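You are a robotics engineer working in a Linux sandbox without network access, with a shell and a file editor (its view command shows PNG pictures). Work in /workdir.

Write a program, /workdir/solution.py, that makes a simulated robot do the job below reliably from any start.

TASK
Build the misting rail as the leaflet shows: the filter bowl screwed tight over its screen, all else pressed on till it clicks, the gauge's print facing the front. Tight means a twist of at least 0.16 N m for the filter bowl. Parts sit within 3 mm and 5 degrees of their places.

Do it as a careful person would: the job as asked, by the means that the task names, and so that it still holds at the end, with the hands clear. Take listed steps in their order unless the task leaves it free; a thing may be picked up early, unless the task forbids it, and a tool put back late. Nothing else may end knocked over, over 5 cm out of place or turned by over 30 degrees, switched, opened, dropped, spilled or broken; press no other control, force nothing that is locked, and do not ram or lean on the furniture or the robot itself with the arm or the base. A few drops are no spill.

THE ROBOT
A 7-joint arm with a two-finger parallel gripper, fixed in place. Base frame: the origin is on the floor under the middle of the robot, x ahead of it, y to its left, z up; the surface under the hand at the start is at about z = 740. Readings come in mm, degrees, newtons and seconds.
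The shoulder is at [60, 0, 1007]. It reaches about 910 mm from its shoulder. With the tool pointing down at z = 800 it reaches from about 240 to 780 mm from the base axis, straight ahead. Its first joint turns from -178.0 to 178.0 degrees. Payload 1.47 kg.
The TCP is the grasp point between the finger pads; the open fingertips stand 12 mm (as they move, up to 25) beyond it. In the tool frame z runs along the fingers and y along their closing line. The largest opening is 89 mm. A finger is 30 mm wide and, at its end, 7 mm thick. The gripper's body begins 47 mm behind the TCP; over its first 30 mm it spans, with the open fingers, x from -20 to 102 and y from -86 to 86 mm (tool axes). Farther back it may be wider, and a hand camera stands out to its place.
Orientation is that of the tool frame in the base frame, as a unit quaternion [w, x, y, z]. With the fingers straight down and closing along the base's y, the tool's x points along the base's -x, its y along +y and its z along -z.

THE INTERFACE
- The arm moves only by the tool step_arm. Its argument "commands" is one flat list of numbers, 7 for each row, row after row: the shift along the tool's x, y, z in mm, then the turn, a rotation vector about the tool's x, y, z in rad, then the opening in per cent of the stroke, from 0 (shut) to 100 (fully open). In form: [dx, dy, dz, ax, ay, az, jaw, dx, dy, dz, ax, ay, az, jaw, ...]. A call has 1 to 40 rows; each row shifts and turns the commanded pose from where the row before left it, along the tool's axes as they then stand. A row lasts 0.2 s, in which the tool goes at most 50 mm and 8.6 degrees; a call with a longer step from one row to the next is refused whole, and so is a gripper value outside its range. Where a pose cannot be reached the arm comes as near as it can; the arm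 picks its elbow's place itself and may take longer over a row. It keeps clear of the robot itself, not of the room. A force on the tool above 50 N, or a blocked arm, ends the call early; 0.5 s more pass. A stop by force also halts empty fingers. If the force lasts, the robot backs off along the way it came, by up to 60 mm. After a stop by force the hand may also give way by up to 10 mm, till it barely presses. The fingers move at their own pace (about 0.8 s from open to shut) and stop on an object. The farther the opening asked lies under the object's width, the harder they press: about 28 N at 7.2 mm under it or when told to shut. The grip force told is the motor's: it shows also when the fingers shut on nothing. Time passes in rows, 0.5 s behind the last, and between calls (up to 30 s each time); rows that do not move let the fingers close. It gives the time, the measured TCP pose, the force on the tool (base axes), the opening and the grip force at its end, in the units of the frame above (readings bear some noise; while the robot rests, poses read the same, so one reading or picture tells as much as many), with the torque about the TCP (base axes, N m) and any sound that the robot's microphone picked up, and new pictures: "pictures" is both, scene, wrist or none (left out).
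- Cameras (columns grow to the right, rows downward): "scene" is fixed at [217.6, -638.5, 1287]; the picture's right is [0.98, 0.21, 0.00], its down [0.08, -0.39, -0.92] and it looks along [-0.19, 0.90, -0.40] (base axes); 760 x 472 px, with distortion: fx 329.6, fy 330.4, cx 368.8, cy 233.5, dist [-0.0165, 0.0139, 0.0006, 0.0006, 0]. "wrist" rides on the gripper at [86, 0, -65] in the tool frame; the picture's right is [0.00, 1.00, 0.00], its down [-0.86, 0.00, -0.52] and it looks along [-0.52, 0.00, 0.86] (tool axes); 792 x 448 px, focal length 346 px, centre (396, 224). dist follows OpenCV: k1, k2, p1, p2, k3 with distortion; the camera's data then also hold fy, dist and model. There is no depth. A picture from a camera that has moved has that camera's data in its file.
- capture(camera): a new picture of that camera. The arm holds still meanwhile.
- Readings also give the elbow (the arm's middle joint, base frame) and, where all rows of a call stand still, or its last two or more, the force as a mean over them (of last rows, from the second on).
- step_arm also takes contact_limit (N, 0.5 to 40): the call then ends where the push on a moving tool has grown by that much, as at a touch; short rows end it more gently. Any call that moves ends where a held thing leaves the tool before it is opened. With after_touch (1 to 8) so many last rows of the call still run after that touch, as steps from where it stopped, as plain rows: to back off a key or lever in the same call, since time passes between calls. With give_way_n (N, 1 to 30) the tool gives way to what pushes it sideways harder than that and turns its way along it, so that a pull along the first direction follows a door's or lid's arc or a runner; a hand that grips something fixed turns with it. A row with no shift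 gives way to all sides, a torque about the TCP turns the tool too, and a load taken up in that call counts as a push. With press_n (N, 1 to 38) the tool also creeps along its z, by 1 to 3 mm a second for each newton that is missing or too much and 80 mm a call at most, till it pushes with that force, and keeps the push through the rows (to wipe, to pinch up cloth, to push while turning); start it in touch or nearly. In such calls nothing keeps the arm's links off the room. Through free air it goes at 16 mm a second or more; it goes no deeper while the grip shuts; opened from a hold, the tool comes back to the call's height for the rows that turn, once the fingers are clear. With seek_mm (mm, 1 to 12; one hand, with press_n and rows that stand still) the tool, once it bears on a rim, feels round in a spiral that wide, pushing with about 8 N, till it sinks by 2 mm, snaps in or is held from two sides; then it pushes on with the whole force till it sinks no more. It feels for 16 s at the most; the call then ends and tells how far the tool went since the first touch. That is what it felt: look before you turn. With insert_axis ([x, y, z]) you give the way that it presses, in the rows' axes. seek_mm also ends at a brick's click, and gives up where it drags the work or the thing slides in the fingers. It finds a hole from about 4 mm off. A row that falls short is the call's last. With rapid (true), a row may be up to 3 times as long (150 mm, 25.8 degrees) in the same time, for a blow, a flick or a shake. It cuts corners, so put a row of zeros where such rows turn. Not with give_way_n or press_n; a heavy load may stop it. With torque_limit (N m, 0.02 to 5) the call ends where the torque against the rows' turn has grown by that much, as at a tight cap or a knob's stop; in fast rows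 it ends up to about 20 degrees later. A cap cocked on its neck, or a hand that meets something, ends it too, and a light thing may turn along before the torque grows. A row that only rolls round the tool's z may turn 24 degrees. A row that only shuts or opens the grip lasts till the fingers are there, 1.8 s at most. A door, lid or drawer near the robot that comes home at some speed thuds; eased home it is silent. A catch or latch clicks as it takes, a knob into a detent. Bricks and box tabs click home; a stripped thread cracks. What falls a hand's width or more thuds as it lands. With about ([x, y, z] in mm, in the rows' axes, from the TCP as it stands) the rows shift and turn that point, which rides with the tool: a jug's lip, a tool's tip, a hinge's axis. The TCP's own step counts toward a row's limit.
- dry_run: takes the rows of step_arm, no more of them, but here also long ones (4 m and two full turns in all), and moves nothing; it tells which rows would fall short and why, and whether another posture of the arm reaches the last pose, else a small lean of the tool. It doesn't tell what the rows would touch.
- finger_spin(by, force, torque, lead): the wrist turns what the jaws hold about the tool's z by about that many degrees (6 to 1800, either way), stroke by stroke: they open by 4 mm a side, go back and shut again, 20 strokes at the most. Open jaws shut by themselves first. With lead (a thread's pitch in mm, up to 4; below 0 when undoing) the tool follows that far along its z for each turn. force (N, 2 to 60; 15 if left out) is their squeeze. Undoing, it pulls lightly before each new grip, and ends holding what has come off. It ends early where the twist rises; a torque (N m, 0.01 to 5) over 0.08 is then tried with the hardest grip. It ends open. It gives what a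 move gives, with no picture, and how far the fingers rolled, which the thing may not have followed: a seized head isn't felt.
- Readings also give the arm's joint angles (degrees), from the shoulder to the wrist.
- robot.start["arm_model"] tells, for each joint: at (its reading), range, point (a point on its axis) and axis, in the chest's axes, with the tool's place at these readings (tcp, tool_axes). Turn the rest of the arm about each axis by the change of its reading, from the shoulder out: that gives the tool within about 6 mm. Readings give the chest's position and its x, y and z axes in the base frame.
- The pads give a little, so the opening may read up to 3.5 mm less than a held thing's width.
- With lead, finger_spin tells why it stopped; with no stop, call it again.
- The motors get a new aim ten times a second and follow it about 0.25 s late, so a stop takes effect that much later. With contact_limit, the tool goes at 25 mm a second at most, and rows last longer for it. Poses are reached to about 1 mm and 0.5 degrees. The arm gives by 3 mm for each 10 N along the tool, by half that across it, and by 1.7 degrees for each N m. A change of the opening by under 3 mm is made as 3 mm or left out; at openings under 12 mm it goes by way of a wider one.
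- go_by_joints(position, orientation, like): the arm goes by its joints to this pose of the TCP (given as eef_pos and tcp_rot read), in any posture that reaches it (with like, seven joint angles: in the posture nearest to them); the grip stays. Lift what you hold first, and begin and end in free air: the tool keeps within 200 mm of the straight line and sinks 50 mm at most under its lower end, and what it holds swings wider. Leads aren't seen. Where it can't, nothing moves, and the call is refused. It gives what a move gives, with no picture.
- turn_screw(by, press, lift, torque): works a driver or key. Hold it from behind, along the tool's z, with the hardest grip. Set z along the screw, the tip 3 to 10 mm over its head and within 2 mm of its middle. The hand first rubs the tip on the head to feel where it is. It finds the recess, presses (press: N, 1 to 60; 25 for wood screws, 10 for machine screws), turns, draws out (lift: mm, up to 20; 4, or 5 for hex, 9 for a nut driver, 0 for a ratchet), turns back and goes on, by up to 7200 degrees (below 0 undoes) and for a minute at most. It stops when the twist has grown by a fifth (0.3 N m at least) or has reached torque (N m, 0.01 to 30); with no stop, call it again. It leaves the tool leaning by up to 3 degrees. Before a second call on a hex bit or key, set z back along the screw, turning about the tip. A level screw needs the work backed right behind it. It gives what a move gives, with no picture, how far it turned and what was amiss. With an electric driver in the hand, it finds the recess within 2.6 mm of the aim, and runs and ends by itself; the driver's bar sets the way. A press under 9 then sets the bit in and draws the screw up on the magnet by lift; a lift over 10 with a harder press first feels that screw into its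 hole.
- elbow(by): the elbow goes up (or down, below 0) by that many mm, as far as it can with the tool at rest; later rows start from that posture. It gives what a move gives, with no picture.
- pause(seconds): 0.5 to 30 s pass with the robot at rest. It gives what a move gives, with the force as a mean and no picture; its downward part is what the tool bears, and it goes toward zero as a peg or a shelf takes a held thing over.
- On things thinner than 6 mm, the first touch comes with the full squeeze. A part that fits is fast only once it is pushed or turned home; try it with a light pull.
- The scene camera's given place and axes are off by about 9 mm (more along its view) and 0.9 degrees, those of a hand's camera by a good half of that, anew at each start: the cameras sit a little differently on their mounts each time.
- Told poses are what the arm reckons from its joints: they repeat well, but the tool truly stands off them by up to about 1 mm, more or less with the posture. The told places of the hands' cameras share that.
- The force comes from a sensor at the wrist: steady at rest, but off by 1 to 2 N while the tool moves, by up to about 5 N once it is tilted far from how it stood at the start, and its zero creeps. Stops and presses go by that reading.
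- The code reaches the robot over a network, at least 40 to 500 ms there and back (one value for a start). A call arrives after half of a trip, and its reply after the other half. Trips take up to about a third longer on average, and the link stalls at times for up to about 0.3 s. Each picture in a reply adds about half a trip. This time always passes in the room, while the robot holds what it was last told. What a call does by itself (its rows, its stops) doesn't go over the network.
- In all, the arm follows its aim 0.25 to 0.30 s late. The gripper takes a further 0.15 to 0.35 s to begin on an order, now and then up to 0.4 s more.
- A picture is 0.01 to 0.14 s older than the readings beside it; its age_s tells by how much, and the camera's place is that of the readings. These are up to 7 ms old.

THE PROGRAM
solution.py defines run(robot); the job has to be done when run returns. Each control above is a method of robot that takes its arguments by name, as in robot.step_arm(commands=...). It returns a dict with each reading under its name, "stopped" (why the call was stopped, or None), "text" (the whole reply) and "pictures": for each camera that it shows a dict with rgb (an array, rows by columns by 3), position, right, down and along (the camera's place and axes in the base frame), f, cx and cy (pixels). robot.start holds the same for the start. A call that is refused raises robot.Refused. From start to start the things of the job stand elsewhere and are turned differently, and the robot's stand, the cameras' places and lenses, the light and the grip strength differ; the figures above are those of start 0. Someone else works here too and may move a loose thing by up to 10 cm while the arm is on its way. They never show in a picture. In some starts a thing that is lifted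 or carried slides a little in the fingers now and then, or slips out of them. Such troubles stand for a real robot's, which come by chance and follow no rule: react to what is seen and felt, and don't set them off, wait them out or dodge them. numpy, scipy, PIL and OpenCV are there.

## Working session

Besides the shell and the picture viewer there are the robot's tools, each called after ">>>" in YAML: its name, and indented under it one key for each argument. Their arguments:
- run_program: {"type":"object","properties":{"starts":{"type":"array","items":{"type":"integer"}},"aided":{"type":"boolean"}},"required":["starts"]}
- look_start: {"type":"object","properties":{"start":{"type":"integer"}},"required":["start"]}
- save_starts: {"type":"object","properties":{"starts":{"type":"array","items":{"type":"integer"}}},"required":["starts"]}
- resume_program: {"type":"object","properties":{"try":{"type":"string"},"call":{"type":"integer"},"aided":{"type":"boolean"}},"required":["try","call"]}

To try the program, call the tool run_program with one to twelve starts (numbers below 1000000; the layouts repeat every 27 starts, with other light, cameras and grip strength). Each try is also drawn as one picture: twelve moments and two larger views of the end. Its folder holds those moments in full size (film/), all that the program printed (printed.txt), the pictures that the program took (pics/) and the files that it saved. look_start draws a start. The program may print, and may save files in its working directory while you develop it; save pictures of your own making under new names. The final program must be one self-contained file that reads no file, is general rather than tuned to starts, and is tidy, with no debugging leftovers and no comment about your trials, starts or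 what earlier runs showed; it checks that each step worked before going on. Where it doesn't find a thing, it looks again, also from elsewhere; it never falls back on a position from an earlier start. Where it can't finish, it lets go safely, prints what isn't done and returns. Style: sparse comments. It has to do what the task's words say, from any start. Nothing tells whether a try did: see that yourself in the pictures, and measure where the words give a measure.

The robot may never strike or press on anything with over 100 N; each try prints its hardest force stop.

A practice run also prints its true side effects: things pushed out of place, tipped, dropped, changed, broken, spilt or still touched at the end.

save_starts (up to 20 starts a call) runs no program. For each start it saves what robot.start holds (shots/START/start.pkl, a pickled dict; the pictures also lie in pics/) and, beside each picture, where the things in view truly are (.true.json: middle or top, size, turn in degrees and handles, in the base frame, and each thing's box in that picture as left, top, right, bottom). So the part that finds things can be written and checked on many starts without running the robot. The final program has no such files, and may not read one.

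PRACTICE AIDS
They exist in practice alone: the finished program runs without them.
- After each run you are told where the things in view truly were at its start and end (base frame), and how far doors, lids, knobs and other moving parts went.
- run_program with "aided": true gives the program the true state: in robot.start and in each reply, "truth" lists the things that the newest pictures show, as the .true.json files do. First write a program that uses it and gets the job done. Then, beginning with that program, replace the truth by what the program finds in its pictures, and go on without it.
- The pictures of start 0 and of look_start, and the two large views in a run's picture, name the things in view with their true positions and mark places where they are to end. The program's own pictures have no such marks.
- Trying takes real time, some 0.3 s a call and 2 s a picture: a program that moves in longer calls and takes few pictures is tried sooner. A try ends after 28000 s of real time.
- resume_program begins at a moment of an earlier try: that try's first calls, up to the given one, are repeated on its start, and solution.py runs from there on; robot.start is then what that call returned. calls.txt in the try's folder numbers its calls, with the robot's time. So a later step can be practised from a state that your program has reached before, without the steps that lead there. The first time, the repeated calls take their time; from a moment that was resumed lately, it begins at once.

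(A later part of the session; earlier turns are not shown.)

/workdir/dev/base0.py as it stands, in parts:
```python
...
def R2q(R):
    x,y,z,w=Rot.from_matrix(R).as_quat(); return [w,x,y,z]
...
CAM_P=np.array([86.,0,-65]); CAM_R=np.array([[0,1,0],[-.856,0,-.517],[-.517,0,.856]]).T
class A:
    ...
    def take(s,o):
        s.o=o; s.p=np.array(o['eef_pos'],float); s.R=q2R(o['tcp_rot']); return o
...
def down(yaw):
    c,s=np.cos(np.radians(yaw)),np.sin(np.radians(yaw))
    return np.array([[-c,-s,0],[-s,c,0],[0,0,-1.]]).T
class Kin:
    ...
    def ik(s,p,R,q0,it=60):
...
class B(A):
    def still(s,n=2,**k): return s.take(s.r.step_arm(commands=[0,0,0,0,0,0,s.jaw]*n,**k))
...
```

```bash
cd /workdir; cat dev/base0.py > solution.py; cat >> solution.py <<'E'
def run(robot):
    a=B(robot); L=[]; k=Kin(robot.start)
    def view(az,r,z,tilt):
        R=down(az+180)@Rot.from_rotvec([0,np.radians(tilt),0]).as_matrix()
        p=np.array([60+r*np.cos(np.radians(az)),r*np.sin(np.radians(az)),z])-R@CAM_P
        q=k.ik(p,R,[az,0,0,100,0,50,0])
        a.take(robot.go_by_joints(position=[float(x) for x in p],orientation=[float(x) for x in R2q(R)],like=[float(x) for x in q]))
        o=a.still(2,pictures='wrist'); L.append(dict(o)); return np.abs(q-o['joint angles']).max().round(1)
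    azs=[-5,25,55,85]
    if np.degrees(np.arctan2(a.p[1],a.p[0]-60))>40: azs=azs[::-1]
    e=[view(az,590,1200,31) for az in azs]
    view(45,560,1250,55)
    pickle.dump(L,open('L.pkl','wb'))
E
```

```text
(no output)
```

>>> run_program:
  starts: [0,1,2,3,4,5,6,7,8]
  aided: true

```text
start 0: the program ran to its end; ended at 23 s after 10 calls; force stops 0; side effects: none; picture: runs/014_start0/film.png
truly, at the start (base frame, mm): mist manifold middle [560.0, 332.0, 768.0], turned -37.0 degrees; filter screen middle [288.0, 344.0, 757.0], turned -18.0 degrees; filter bowl middle [469.0, 578.0, 759.0], turned 60.0 degrees; valve wheel middle [285.0, 566.0, 753.0], turned -153.0 degrees; pressure gauge middle [387.0, 263.0, 755.0], turned 53.0 degrees; long riser middle [489.0, 235.0, 808.0], turned -74.0 degrees; blue nozzle middle [619.0, 71.0, 750.0], turned 152.0 degrees; short riser middle [525.0, 108.0, 788.0], turned -74.0 degrees; orange nozzle middle [659.0, 23.0, 750.0], turned 17.0 degrees; short riser middle [513.0, 151.0, 788.0], turned -74.0 degrees; orange nozzle middle [837.0, 147.0, 750.0], turned 123.0 degrees; long riser middle [501.0, 193.0, 808.0], turned -74.0 degrees; blue nozzle middle [557.0, -14.0, 750.0], turned -85.0 degrees; blue seedling pot middle [154.0, 522.0, 787.0], turned 54.0 degrees; pink seedling pot middle [214.0, 603.0, 787.0], turned 36.0 degrees; sight cap middle [55.0, 564.0, 765.0], turned -45.0 degrees
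truly, at the end (base frame, mm): mist manifold middle [560.0, 332.0, 768.0], turned -37.0 degrees; filter screen middle [288.0, 344.0, 757.0], turned -18.0 degrees; filter bowl middle [469.0, 578.0, 759.0], turned 60.0 degrees; valve wheel middle [285.0, 566.0, 753.0], turned -153.0 degrees; pressure gauge middle [387.0, 263.0, 755.0], turned 53.0 degrees; long riser middle [489.0, 235.0, 808.0], turned -74.0 degrees; blue nozzle middle [619.0, 71.0, 750.0], turned 152.0 degrees; short riser middle [525.0, 108.0, 788.0], turned -74.0 degrees; orange nozzle middle [659.0, 23.0, 750.0], turned 17.0 degrees; short riser middle [513.0, 151.0, 788.0], turned -74.0 degrees; orange nozzle middle [837.0, 147.0, 750.0], turned 123.0 degrees; long riser middle [501.0, 193.0, 808.0], turned -74.0 degrees; blue nozzle middle [557.0, -14.0, 750.0], turned -85.0 degrees; misting rail leaflet middle [732.0, 445.0, 873.0], turned -47.0 degrees

start 1: the program ran to its end; ended at 17 s after 10 calls; force stops 0; side effects: none; picture: runs/014_start1/film.png
truly, at the start (base frame, mm): mist manifold middle [617.0, 322.0, 768.0], turned -109.0 degrees; filter screen middle [493.0, 547.0, 757.0], turned -119.0 degrees; filter bowl middle [689.0, 584.0, 767.0], turned -68.0 degrees; valve wheel middle [461.0, 608.0, 753.0], turned 117.0 degrees; pressure gauge middle [420.0, 382.0, 755.0], turned -50.0 degrees; long riser middle [478.0, 307.0, 808.0], turned -94.0 degrees; blue nozzle middle [409.0, -14.0, 750.0], turned -22.0 degrees; short riser middle [469.0, 175.0, 788.0], turned -94.0 degrees; orange nozzle middle [471.0, 67.0, 750.0], turned -71.0 degrees; short riser middle [472.0, 219.0, 788.0], turned -94.0 degrees; orange nozzle middle [632.0, 102.0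, 750.0], turned 35.0 degrees; long riser middle [475.0, 263.0, 808.0], turned -94.0 degrees; blue nozzle middle [394.0, 210.0, 750.0], turned 177.0 degrees; peg strip middle [473.0, 241.0, 753.0], turned -94.0 degrees
truly, at the end (base frame, mm): mist manifold middle [617.0, 322.0, 768.0], turned -109.0 degrees; filter screen middle [493.0, 547.0, 757.0], turned -119.0 degrees; filter bowl middle [689.0, 584.0, 767.0], turned -68.0 degrees; valve wheel middle [461.0, 608.0, 753.0], turned 117.0 degrees; pressure gauge middle [420.0, 382.0, 755.0], turned -50.0 degrees; long riser middle [478.0, 307.0, 808.0], turned -94.0 degrees; blue nozzle middle [409.0, -14.0, 750.0], turned -22.0 degrees; short riser middle [469.0, 175.0, 788.0], turned -94.0 degrees; orange nozzle middle [471.0, 67.0, 750.0], turned -71.0 degrees; short riser middle [472.0, 219.0, 788.0], turned -94.0 degrees; orange nozzle middle [632.0, 102.0, 750.0], turned 35.0 degrees; long riser middle [475.0, 263.0, 808.0], turned -94.0 degrees; blue nozzle middle [394.0, 210.0, 750.0], turned 177.0 degrees; peg strip middle [473.0, 241.0, 753.0], turned -94.0 degrees

start 2: the program ran to its end; ended at 19 s after 10 calls; force stops 0; side effects: none; picture: runs/014_start2/film.png
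truly, at the start (base frame, mm): mist manifold middle [301.0, 501.0, 768.0], turned -171.0 degrees; filter screen middle [-11.0, 559.0, 757.0], turned -84.0 degrees; filter bowl middle [68.0, 569.0, 759.0], turned 10.0 degrees; valve wheel middle [-10.0, 621.0, 753.0], turned -34.0 degrees; pressure gauge middle [132.0, 314.0, 755.0], turned 46.0 degrees; long riser middle [321.0, 385.0, 808.0], turned -25.0 degrees; blue nozzle middle [525.0, 478.0, 750.0], turned -87.0 degrees; short riser middle [441.0, 329.0, 788.0], turned -25.0 degrees; orange nozzle middle [580.0, 399.0, 750.0], turned -64.0 degrees; short riser middle [401.0, 347.0, 788.0], turned -25.0 degrees; orange nozzle middle [587.0, 343.0, 750.0], turned -2.0 degrees; long riser middle [361.0, 366.0, 808.0], turned -25.0 degrees; blue nozzle middle [521.0, 295.0, 750.0], turned -18.0 degrees; peg strip middle [381.0, 357.0, 753.0], turned -25.0 degrees; misting rail leaflet middle [378.0, 720.0, 873.0], turned 2.0 degrees
truly, at the end (base frame, mm): mist manifold middle [301.0, 501.0, 768.0], turned -171.0 degrees; filter screen middle [-11.0, 559.0, 757.0], turned -84.0 degrees; filter bowl middle [68.0, 569.0, 759.0], turned 10.0 degrees; valve wheel middle [-10.0, 621.0, 753.0], turned -34.0 degrees; pressure gauge middle [132.0, 314.0, 755.0], turned 46.0 degrees; long riser middle [321.0, 385.0, 808.0], turned -25.0 degrees; blue nozzle middle [525.0, 478.0, 750.0], turned -87.0 degrees; short riser middle [441.0, 329.0, 788.0], turned -25.0 degrees; orange nozzle middle [580.0, 399.0, 750.0], turned -64.0 degrees; short riser middle [401.0, 347.0, 788.0], turned -25.0 degrees; orange nozzle middle [587.0, 343.0, 750.0], turned -2.0 degrees; long riser middle [361.0, 366.0, 808.0], turned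 -25.0 degrees; blue nozzle middle [521.0, 295.0, 750.0], turned -18.0 degrees; peg strip middle [381.0, 357.0, 753.0], turned -25.0 degrees

start 3: the program ran to its end; ended at 21 s after 10 calls; force stops 0; side effects: none; picture: runs/014_start3/film.png
truly, at the start (base frame, mm): mist manifold middle [195.0, 619.0, 768.0], turned -179.0 degrees; filter screen middle [-84.0, 602.0, 757.0], turned -46.0 degrees; filter bowl middle [27.0, 459.0, 767.0], turned 33.0 degrees; valve wheel middle [84.0, 534.0, 753.0], turned -83.0 degrees; pressure gauge middle [-1.0, 526.0, 755.0], turned 97.0 degrees; long riser middle [136.0, 453.0, 808.0], turned -10.0 degrees; blue nozzle middle [429.0, 493.0, 750.0], turned 97.0 degrees; short riser middle [266.0, 432.0, 788.0], turned -10.0 degrees; orange nozzle middle [349.0, 480.0, 750.0], turned 90.0 degrees; short riser middle [223.0, 439.0, 788.0], turned -10.0 degrees; orange nozzle middle [370.0, 407.0, 750.0], turned -78.0 degrees; long riser middle [179.0, 446.0, 808.0], turned -10.0 degrees; blue nozzle middle [272.0, 532.0, 750.0], turned 64.0 degrees
truly, at the end (base frame, mm): mist manifold middle [195.0, 619.0, 768.0], turned -179.0 degrees; filter screen middle [-84.0, 602.0, 757.0], turned -46.0 degrees; filter bowl middle [27.0, 459.0, 767.0], turned 33.0 degrees; valve wheel middle [84.0, 534.0, 753.0], turned -83.0 degrees; pressure gauge middle [-1.0, 526.0, 755.0], turned 97.0 degrees; long riser middle [136.0, 453.0, 808.0], turned -10.0 degrees; blue nozzle middle [429.0, 493.0, 750.0], turned 97.0 degrees; short riser middle [266.0, 432.0, 788.0], turned -10.0 degrees; orange nozzle middle [349.0, 480.0, 750.0], turned 90.0 degrees; short riser middle [223.0, 439.0, 788.0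], turned -10.0 degrees; orange nozzle middle [370.0, 407.0, 750.0], turned -78.0 degrees; long riser middle [179.0, 446.0, 808.0], turned -10.0 degrees; blue nozzle middle [272.0, 532.0, 750.0], turned 64.0 degrees

start 4: the program ran to its end; ended at 19 s after 10 calls; force stops 0; side effects: none; picture: runs/014_start4/film.png
truly, at the start (base frame, mm): mist manifold middle [469.0, 287.0, 768.0], turned 134.0 degrees; filter screen middle [227.0, 351.0, 757.0], turned -110.0 degrees; filter bowl middle [433.0, 543.0, 767.0], turned -83.0 degrees; valve wheel middle [250.0, 547.0, 753.0], turned 166.0 degrees; pressure gauge middle [223.0, 271.0, 755.0], turned -104.0 degrees; long riser middle [362.0, 196.0, 808.0], turned -29.0 degrees; blue nozzle middle [617.0, 276.0, 750.0], turned -27.0 degrees; short riser middle [477.0, 131.0, 788.0], turned -29.0 degrees; orange nozzle middle [594.0, 52.0, 750.0], turned -14.0 degrees; short riser middle [438.0, 153.0, 788.0], turned -29.0 degrees; orange nozzle middle [332.0, 139.0, 750.0], turned -16.0 degrees; long riser middle [400.0, 174.0, 808.0], turned -29.0 degrees; blue nozzle middle [539.0, 85.0, 750.0], turned -153.0 degrees; peg strip middle [419.0, 164.0, 753.0], turned -29.0 degrees
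truly, at the end (base frame, mm): mist manifold middle [469.0, 287.0, 768.0], turned 134.0 degrees; filter screen middle [227.0, 351.0, 757.0], turned -110.0 degrees; filter bowl middle [433.0, 543.0, 767.0], turned -83.0 degrees; valve wheel middle [250.0, 547.0, 753.0], turned 166.0 degrees; pressure gauge middle [223.0, 271.0, 755.0], turned -104.0 degrees; long riser middle [362.0, 196.0, 808.0], turned -29.0 degrees; blue nozzle middle [617.0, 276.0, 750.0], turned -27.0 degrees; short riser middle [477.0, 131.0, 788.0], turned -29.0 degrees; short riser middle [438.0, 153.0, 788.0], turned -29.0 degrees; orange nozzle middle [332.0, 139.0, 750.0], turned -16.0 degrees; long riser middle [400.0, 174.0, 808.0], turned -29.0 degrees; blue nozzle middle [539.0, 85.0, 750.0], turned -153.0 degrees; misting rail leaflet middle [723.0, 456.0, 873.0], turned -56.0 degrees

start 5: the program ran to its end; ended at 20 s after 10 calls; force stops 0; side effects: none; picture: runs/014_start5/film.png
truly, at the start (base frame, mm): mist manifold middle [724.0, 224.0, 768.0], turned 90.0 degrees; filter screen middle [688.0, 568.0, 757.0], turned -126.0 degrees; filter bowl middle [662.0, 472.0, 759.0], turned 44.0 degrees; valve wheel middle [519.0, 428.0, 753.0], turned -18.0 degrees; pressure gauge middle [586.0, 357.0, 755.0], turned 36.0 degrees; long riser middle [525.0, 269.0, 808.0], turned -104.0 degrees; blue nozzle middle [616.0, 264.0, 750.0], turned -83.0 degrees; short riser middle [492.0, 141.0, 788.0], turned -104.0 degrees; orange nozzle middle [553.0, 19.0, 750.0], turned 113.0 degrees; short riser middle [503.0, 183.0, 788.0], turned -104.0 degrees; orange nozzle middle [620.0, 195.0, 750.0], turned 22.0 degrees; long riser middle [514.0, 226.0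, 808.0], turned -104.0 degrees; blue nozzle middle [438.0, 12.0, 750.0], turned -14.0 degrees; peg strip middle [509.0, 205.0, 753.0], turned -104.0 degrees
truly, at the end (base frame, mm): mist manifold middle [724.0, 224.0, 768.0], turned 90.0 degrees; filter screen middle [688.0, 568.0, 757.0], turned -126.0 degrees; filter bowl middle [662.0, 472.0, 759.0], turned 44.0 degrees; valve wheel middle [519.0, 428.0, 753.0], turned -18.0 degrees; pressure gauge middle [586.0, 357.0, 755.0], turned 36.0 degrees; long riser middle [525.0, 269.0, 808.0], turned -104.0 degrees; blue nozzle middle [616.0, 264.0, 750.0], turned -83.0 degrees; short riser middle [492.0, 141.0, 788.0], turned -104.0 degrees; orange nozzle middle [553.0, 19.0, 750.0], turned 113.0 degrees; short riser middle [503.0, 183.0, 788.0], turned -104.0 degrees; orange nozzle middle [620.0, 195.0, 750.0], turned 22.0 degrees; long riser middle [514.0, 226.0, 808.0], turned -104.0 degrees; blue nozzle middle [438.0, 12.0, 750.0], turned -14.0 degrees; peg strip middle [509.0, 205.0, 753.0], turned -104.0 degrees

start 6: the program ran to its end; ended at 20 s after 10 calls; force stops 0; side effects: none; picture: runs/014_start6/film.png
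truly, at the start (base frame, mm): mist manifold middle [659.0, 234.0, 768.0], turned -93.0 degrees; filter screen middle [568.0, 485.0, 757.0], turned -139.0 degrees; filter bowl middle [658.0, 497.0, 759.0], turned 10.0 degrees; valve wheel middle [550.0, 160.0, 753.0], turned -105.0 degrees; pressure gauge middle [492.0, 424.0, 755.0], turned -136.0 degrees; long riser middle [458.0, 281.0, 808.0], turned -90.0 degrees; blue nozzle middle [573.0, -16.0, 750.0], turned 76.0 degrees; short riser middle [458.0, 149.0, 788.0], turned -90.0 degrees; orange nozzle middle [525.0, 73.0, 750.0], turned 60.0 degrees; short riser middle [458.0, 193.0, 788.0], turned -90.0 degrees; orange nozzle middle [437.0, -43.0, 750.0], turned -174.0 degrees; long riser middle [458.0, 237.0, 808.0], turned -90.0 degrees; blue nozzle middle [478.0, 58.0, 750.0], turned 155.0 degrees; peg strip middle [458.0, 215.0, 753.0], turned -90.0 degrees; misting rail leaflet middle [845.0, 216.0, 873.0], turned -84.0 degrees
truly, at the end (base frame, mm): mist manifold middle [659.0, 234.0, 768.0], turned -93.0 degrees; filter screen middle [568.0, 485.0, 757.0], turned -139.0 degrees; filter bowl middle [658.0, 497.0, 759.0], turned 10.0 degrees; valve wheel middle [550.0, 160.0, 753.0], turned -105.0 degrees; pressure gauge middle [492.0, 424.0, 755.0], turned -136.0 degrees; long riser middle [458.0, 281.0, 808.0], turned -90.0 degrees; blue nozzle middle [573.0, -16.0, 750.0], turned 76.0 degrees; short riser middle [458.0, 149.0, 788.0], turned -90.0 degrees; orange nozzle middle [525.0, 73.0, 750.0], turned 60.0 degrees; short riser middle [458.0, 193.0, 788.0], turned -90.0 degrees; orange nozzle middle [437.0, -43.0, 750.0], turned -174.0 degrees; long riser middle [458.0, 237.0, 808.0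], turned -90.0 degrees; blue nozzle middle [478.0, 58.0, 750.0], turned 155.0 degrees; peg strip middle [458.0, 215.0, 753.0], turned -90.0 degrees

start 7: the program ran to its end; ended at 15 s after 10 calls; force stops 0; side effects: none; picture: runs/014_start7/film.png
truly, at the start (base frame, mm): mist manifold middle [707.0, 145.0, 768.0], turned 87.0 degrees; filter screen middle [539.0, 467.0, 757.0], turned 24.0 degrees; filter bowl middle [724.0, 391.0, 759.0], turned 137.0 degrees; valve wheel middle [607.0, 248.0, 753.0], turned -103.0 degrees; pressure gauge middle [482.0, 376.0, 755.0], turned 90.0 degrees; long riser middle [478.0, 286.0, 808.0], turned -97.0 degrees; blue nozzle middle [566.0, 151.0, 750.0], turned 101.0 degrees; short riser middle [463.0, 155.0, 788.0], turned -97.0 degrees; orange nozzle middle [492.0, -22.0, 750.0], turned -45.0 degrees; short riser middle [468.0, 199.0, 788.0], turned -97.0 degrees; orange nozzle middle [535.0, 91.0, 750.0], turned 24.0 degrees; long riser middle [473.0, 242.0, 808.0], turned -97.0 degrees; blue nozzle middle [549.0, -68.0, 750.0], turned -137.0 degrees
truly, at the end (base frame, mm): mist manifold middle [707.0, 145.0, 768.0], turned 87.0 degrees; filter screen middle [539.0, 467.0, 757.0], turned 24.0 degrees; filter bowl middle [724.0, 391.0, 759.0], turned 137.0 degrees; valve wheel middle [607.0, 248.0, 753.0], turned -103.0 degrees; pressure gauge middle [482.0, 376.0, 755.0], turned 90.0 degrees; long riser middle [478.0, 286.0, 808.0], turned -97.0 degrees; blue nozzle middle [566.0, 151.0, 750.0], turned 101.0 degrees; short riser middle [463.0, 155.0, 788.0], turned -97.0 degrees; orange nozzle middle [492.0, -22.0, 750.0], turned -45.0 degrees; short riser middle [468.0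, 199.0, 788.0], turned -97.0 degrees; orange nozzle middle [535.0, 91.0, 750.0], turned 24.0 degrees; long riser middle [473.0, 242.0, 808.0], turned -97.0 degrees; blue nozzle middle [549.0, -68.0, 750.0], turned -137.0 degrees; peg strip middle [471.0, 220.0, 753.0], turned -97.0 degrees

start 8: the program ran to its end; ended at 21 s after 10 calls; force stops 0; side effects: none; picture: runs/014_start8/film.png
truly, at the start (base frame, mm): mist manifold middle [271.0, 536.0, 768.0], turned 177.0 degrees; filter screen middle [-46.0, 526.0, 757.0], turned -94.0 degrees; filter bowl middle [-9.0, 656.0, 759.0], turned 101.0 degrees; valve wheel middle [87.0, 637.0, 753.0], turned 78.0 degrees; pressure gauge middle [-12.0, 388.0, 755.0], turned 14.0 degrees; long riser middle [179.0, 371.0, 808.0], turned -4.0 degrees; blue nozzle middle [482.0, 433.0, 750.0], turned -97.0 degrees; short riser middle [311.0, 362.0, 788.0], turned -4.0 degrees; orange nozzle middle [524.0, 617.0, 750.0], turned -156.0 degrees; short riser middle [267.0, 365.0, 788.0], turned -4.0 degrees; orange nozzle middle [469.0, 374.0, 750.0], turned 78.0 degrees; long riser middle [223.0, 368.0, 808.0], turned -4.0 degrees; blue nozzle middle [544.0, 478.0, 750.0], turned -108.0 degrees; peg strip middle [245.0, 366.0, 753.0], turned -4.0 degrees; blue seedling pot middle [-210.0, 428.0, 787.0], turned 99.0 degrees; pink seedling pot middle [-225.0, 528.0, 787.0], turned 81.0 degrees
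truly, at the end (base frame, mm): mist manifold middle [271.0, 536.0, 768.0], turned 177.0 degrees; filter screen middle [-46.0, 526.0, 757.0], turned -94.0 degrees; filter bowl middle [-9.0, 656.0, 759.0], turned 101.0 degrees; valve wheel middle [87.0, 637.0, 753.0], turned 78.0 degrees; pressure gauge middle [-12.0, 388.0, 755.0], turned 14.0 degrees; long riser middle [179.0, 371.0, 808.0], turned -4.0 degrees; blue nozzle middle [482.0, 433.0, 750.0], turned -97.0 degrees; short riser middle [311.0, 362.0, 788.0], turned -4.0 degrees; orange nozzle middle [524.0, 617.0, 750.0], turned -156.0 degrees; short riser middle [267.0, 365.0, 788.0], turned -4.0 degrees; orange nozzle middle [469.0, 374.0, 750.0], turned 78.0 degrees; long riser middle [223.0, 368.0, 808.0], turned -4.0 degrees; blue nozzle middle [544.0, 478.0, 750.0], turned -108.0 degrees
```

```bash
cd /workdir && ls && ls dev runs && cat dev/base0.py && cat solution.py | tail -40
```

```text
dev
pics
runs
shots
solution.py
start0
dev:
P.pkl
P2.pkl
P3.pkl
base0.py
cal.py
cal2.py
cal3.py
hand.py
mont.py
tab.py
tab.txt

runs:
002_start1
004_start2
005_start2
006_start2
007_start2
008_start22
009_start2
010_start2
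011_start3
012_start3
013_start3
014_start0
014_start1
014_start2
014_start3
014_start4
014_start5
014_start6
014_start7
014_start8
import numpy as np, cv2, json, pickle, os, time
from scipy.spatial.transform import Rotation as Rot
def q2R(q): return Rot.from_quat([q[1],q[2],q[3],q[0]]).as_matrix()
def R2q(R):
    x,y,z,w=Rot.from_matrix(R).as_quat(); return [w,x,y,z]
def unit(v): v=np.array(v,float); return v/np.linalg.norm(v)
CAM_P=np.array([86.,0,-65]); CAM_R=np.array([[0,1,0],[-.856,0,-.517],[-.517,0,.856]]).T
class A:
    def __init__(s,robot):
        s.r=robot; s.take(robot.start); s.jaw=100
    def take(s,o):
        s.o=o; s.p=np.array(o['eef_pos'],float); s.R=q2R(o['tcp_rot']); return o
    def rows(s,p,R,step=40,ang=8):
        rv=Rot.from_matrix(s.R.T@R).as_rotvec(); d=np.array(p)-s.p
        n=int(max(1,np.ceil(np.linalg.norm(d)/step),np.ceil(np.degrees(np.linalg.norm(rv))/ang)))
        out=[];Rc=s.R
        for i in range(n):
            out.append(list(Rc.T@d/n)+list(rv/n)+[s.jaw]); Rc=Rc@Rot.from_rotvec(rv/n).as_matrix()
        return out
    def move(s,p,R,step=40,ang=8,**k):
        rows=s.rows(p,R,step,ang)
        while rows:
            o=s.take(s.r.step_arm(commands=[float(x) for r in rows[:40] for x in r],**k)); rows=rows[40:]
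            if o['stopped']: print('stopped',o['stopped']); break
        print('move err',np.round(s.p-p,1),round(np.degrees(np.linalg.norm(Rot.from_matrix(s.R.T@R).as_rotvec())),2),o['joint angles'])
        return o
    def joints(s,p,R,like=None):
        k={} if like is None else {'like':like}
        o=s.take(s.r.go_by_joints(position=[float(x) for x in p],orientation=[float(x) for x in R2q(R)],**k))
        print('gbj err',np.round(s.p-p,1),o['joint angles']); return o
    def look(s,target,along,dist,down,joints=False):
        a=unit(along); d=np.array(down,float); d=unit(d-a*(d@a)); r=np.cross(d,a)
        Rc=np.array([r,d,a]).T
        u,_,vt=np.linalg.svd(Rc@CAM_R.T); R=u@vt
        p=np.array(target)-a*dist-R@CAM_P
        (s.joints if joints else s.move)(p,R)
        return s.r.capture(camera='wrist')
def down(yaw):
    c,s=np.cos(np.radians(yaw)),np.sin(np.radians(yaw))
    return np.array([[-c,-s,0],[-s,c,0],[0,0,-1.]]).T
class Kin:
    def __init__(s,st):
        m=st['arm_model']; s.at=np.array(m['at']); s.lim=np.array(m['range'])
        c=np.array(st['chest position'])
        s.pt=np.array(m['point'])+c; s.ax=np.array([unit(a) for a in m['axis']])
        s.p0=np.array(m['tcp'])+c; s.R0=np.array(m['tool_axes']).T
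    def fk(s,q):
        R=np.eye(3);t=np.zeros(3);P=[];Ax=[]
        for i in range(7):
            P.append(R@s.pt[i]+t);Ax.append(R@s.ax[i])
            Ri=Rot.from_rotvec(s.ax[i]*np.radians(q[i]-s.at[i])).as_matrix()
            t=t+R@(s.pt[i]-Ri@s.pt[i]);R=R@Ri
        return R@s.p0+t,R@s.R0,np.array(P),np.array(Ax)
    def ik(s,p,R,q0,it=60):
        q=np.array(q0,float)
        for _ in range(it):
            pc,Rc,P,Ax=s.fk(q)
            e=np.r_[(p-pc)/300,Rot.from_matrix(R@Rc.T).as_rotvec()]
            if np.linalg.norm(e)<1e-4: return q
            J=np.vstack([np.cross(Ax,pc-P).T/300,Ax.T])
            dq=J.T@np.linalg.solve(J@J.T+1e-3*np.eye(6),e)
            dq*=min(1,.4/np.abs(dq).max())
            q=np.clip(q+np.degrees(dq),s.lim[:,0],s.lim[:,1])
        return None
SKIP=('text','clock','eef_pos','tcp_rot','ft_force','moment','gripper_width','grasp_force','joint angles','elbow',"joints allow a turn about the tool's z of",'chest position','chest axes','pictures','truth','mean force')
def show(o,t=''):
    ex=[l for l in o['text'].split('\n') if l.split(':')[0] not in SKIP]
    print(t,o['clock'],o['eef_pos'],'F',o.get('mean force',o['ft_force']),'M',o['moment'],'w',o['gripper_width'],o['grasp_force'],ex,o['stopped']); return o
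def tipz(w): return 12+np.sqrt(54.7**2-(35-(88.8-w)/2)**2)-42.04
class B(A):
    def still(s,n=2,**k): return s.take(s.r.step_arm(commands=[0,0,0,0,0,0,s.jaw]*n,**k))
    def go(s,p,R,step=30,ang=8,**k):
        rows=s.rows(p,R,step,ang)
        if not k.get('contact_limit'): rows+=[[0]*6+[s.jaw]]*3
        while rows:
            o=s.take(s.r.step_arm(commands=[float(x) for r in rows[:40] for x in r],**k)); rows=rows[40:]
            if o['stopped']: break
        return o
    def over(s,p,yaw,z=930):
        s.go([s.p[0],s.p[1],z],s.R); az=np.degrees(np.arctan2(p[1],p[0]-60)); j7=(az-yaw)%360-180
        s.take(s.r.go_by_joints(position=[float(p[0]),float(p[1]),z],orientation=[float(x) for x in R2q(down(yaw))],like=[az,10,0,110,0,60,j7])); s.still()
    def pick(s,xy,ztip,w,yaw):
        s.jaw=(w+22)/.888; s.over(xy,yaw); P=np.array([*xy,ztip+tipz(w)]); s.go(P+[0,0,20],down(yaw)); s.go(P,down(yaw),step=10)
        s.jaw=0; s.still(1); show(s.still(2),'grip'); z=s.p[2]; s.go(P+[0,0,30],down(yaw),step=8); return z
U=np.array([np.cos(np.radians(-170.84)),np.sin(np.radians(-170.84))]); ST=[np.array([297.56,502.23])+U*s for s in(-135.1,-80,-25,25,67,109,151)]
def comply(a,n=14,dz=2.5,fmax=22):
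    f0=np.array(a.still(2)['mean force']); f=0*f0
    for i in range(n):
        d=np.array([np.clip(f[0]*.35,-2,2),np.clip(f[1]*.35,-2,2),-dz if f[2]<fmax else 0])
        o=show(a.take(a.r.step_arm(commands=list(a.R.T@d)+[0,0,0,a.jaw]+[0,0,0,0,0,0,a.jaw]*2)),'c')
        f=np.array(o['mean force'])-f0
        if 'heard' in o: return True
def show(o,t=''):
    ex=[l for l in o['text'].split('\n') if l.split(':')[0] not in SKIP]
    print(t,o['clock'],o['eef_pos'],'F',o.get('mean force',o['ft_force']),'M',o['moment'],'w',o['gripper_width'],o['grasp_force'],ex,o['stopped']); return o
def tipz(w): return 12+np.sqrt(54.7**2-(35-(88.8-w)/2)**2)-42.04
class B(A):
    def still(s,n=2,**k): return s.take(s.r.step_arm(commands=[0,0,0,0,0,0,s.jaw]*n,**k))
    def go(s,p,R,step=30,ang=8,**k):
        rows=s.rows(p,R,step,ang)
        if not k.get('contact_limit'): rows+=[[0]*6+[s.jaw]]*3
        while rows:
            o=s.take(s.r.step_arm(commands=[float(x) for r in rows[:40] for x in r],**k)); rows=rows[40:]
            if o['stopped']: break
        return o
    def over(s,p,yaw,z=930):
        s.go([s.p[0],s.p[1],z],s.R); az=np.degrees(np.arctan2(p[1],p[0]-60)); j7=(az-yaw)%360-180
        s.take(s.r.go_by_joints(position=[float(p[0]),float(p[1]),z],orientation=[float(x) for x in R2q(down(yaw))],like=[az,10,0,110,0,60,j7])); s.still()
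    def pick(s,xy,ztip,w,yaw):
        s.jaw=(w+22)/.888; s.over(xy,yaw); P=np.array([*xy,ztip+tipz(w)]); s.go(P+[0,0,20],down(yaw)); s.go(P,down(yaw),step=10)
        s.jaw=0; s.still(1); show(s.still(2),'grip'); z=s.p[2]; s.go(P+[0,0,30],down(yaw),step=8); return z
U=np.array([np.cos(np.radians(-170.84)),np.sin(np.radians(-170.84))]); ST=[np.array([297.56,502.23])+U*s for s in(-135.1,-80,-25,25,67,109,151)]
def comply(a,n=14,dz=2.5,fmax=22):
    f0=np.array(a.still(2)['mean force']); f=0*f0
    for i in range(n):
        d=np.array([np.clip(f[0]*.35,-2,2),np.clip(f[1]*.35,-2,2),-dz if f[2]<fmax else 0])
        o=show(a.take(a.r.step_arm(commands=list(a.R.T@d)+[0,0,0,a.jaw]+[0,0,0,0,0,0,a.jaw]*2)),'c')
        f=np.array(o['mean force'])-f0
        if 'heard' in o: return True
def run(robot):
    a=B(robot); L=[]; k=Kin(robot.start)
    def view(az,r,z,tilt):
        R=down(az+180)@Rot.from_rotvec([0,np.radians(tilt),0]).as_matrix()
        p=np.array([60+r*np.cos(np.radians(az)),r*np.sin(np.radians(az)),z])-R@CAM_P
        q=k.ik(p,R,[az,0,0,100,0,50,0])
        a.take(robot.go_by_joints(position=[float(x) for x in p],orientation=[float(x) for x in R2q(R)],like=[float(x) for x in q]))
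        o=a.still(2,pictures='wrist'); L.append(dict(o)); return np.abs(q-o['joint angles']).max().round(1)
    azs=[-5,25,55,85]
    if np.degrees(np.arctan2(a.p[1],a.p[0]-60))>40: azs=azs[::-1]
    e=[view(az,590,1200,31) for az in azs]
    view(45,560,1250,55)
    pickle.dump(L,open('L.pkl','wb'))
```

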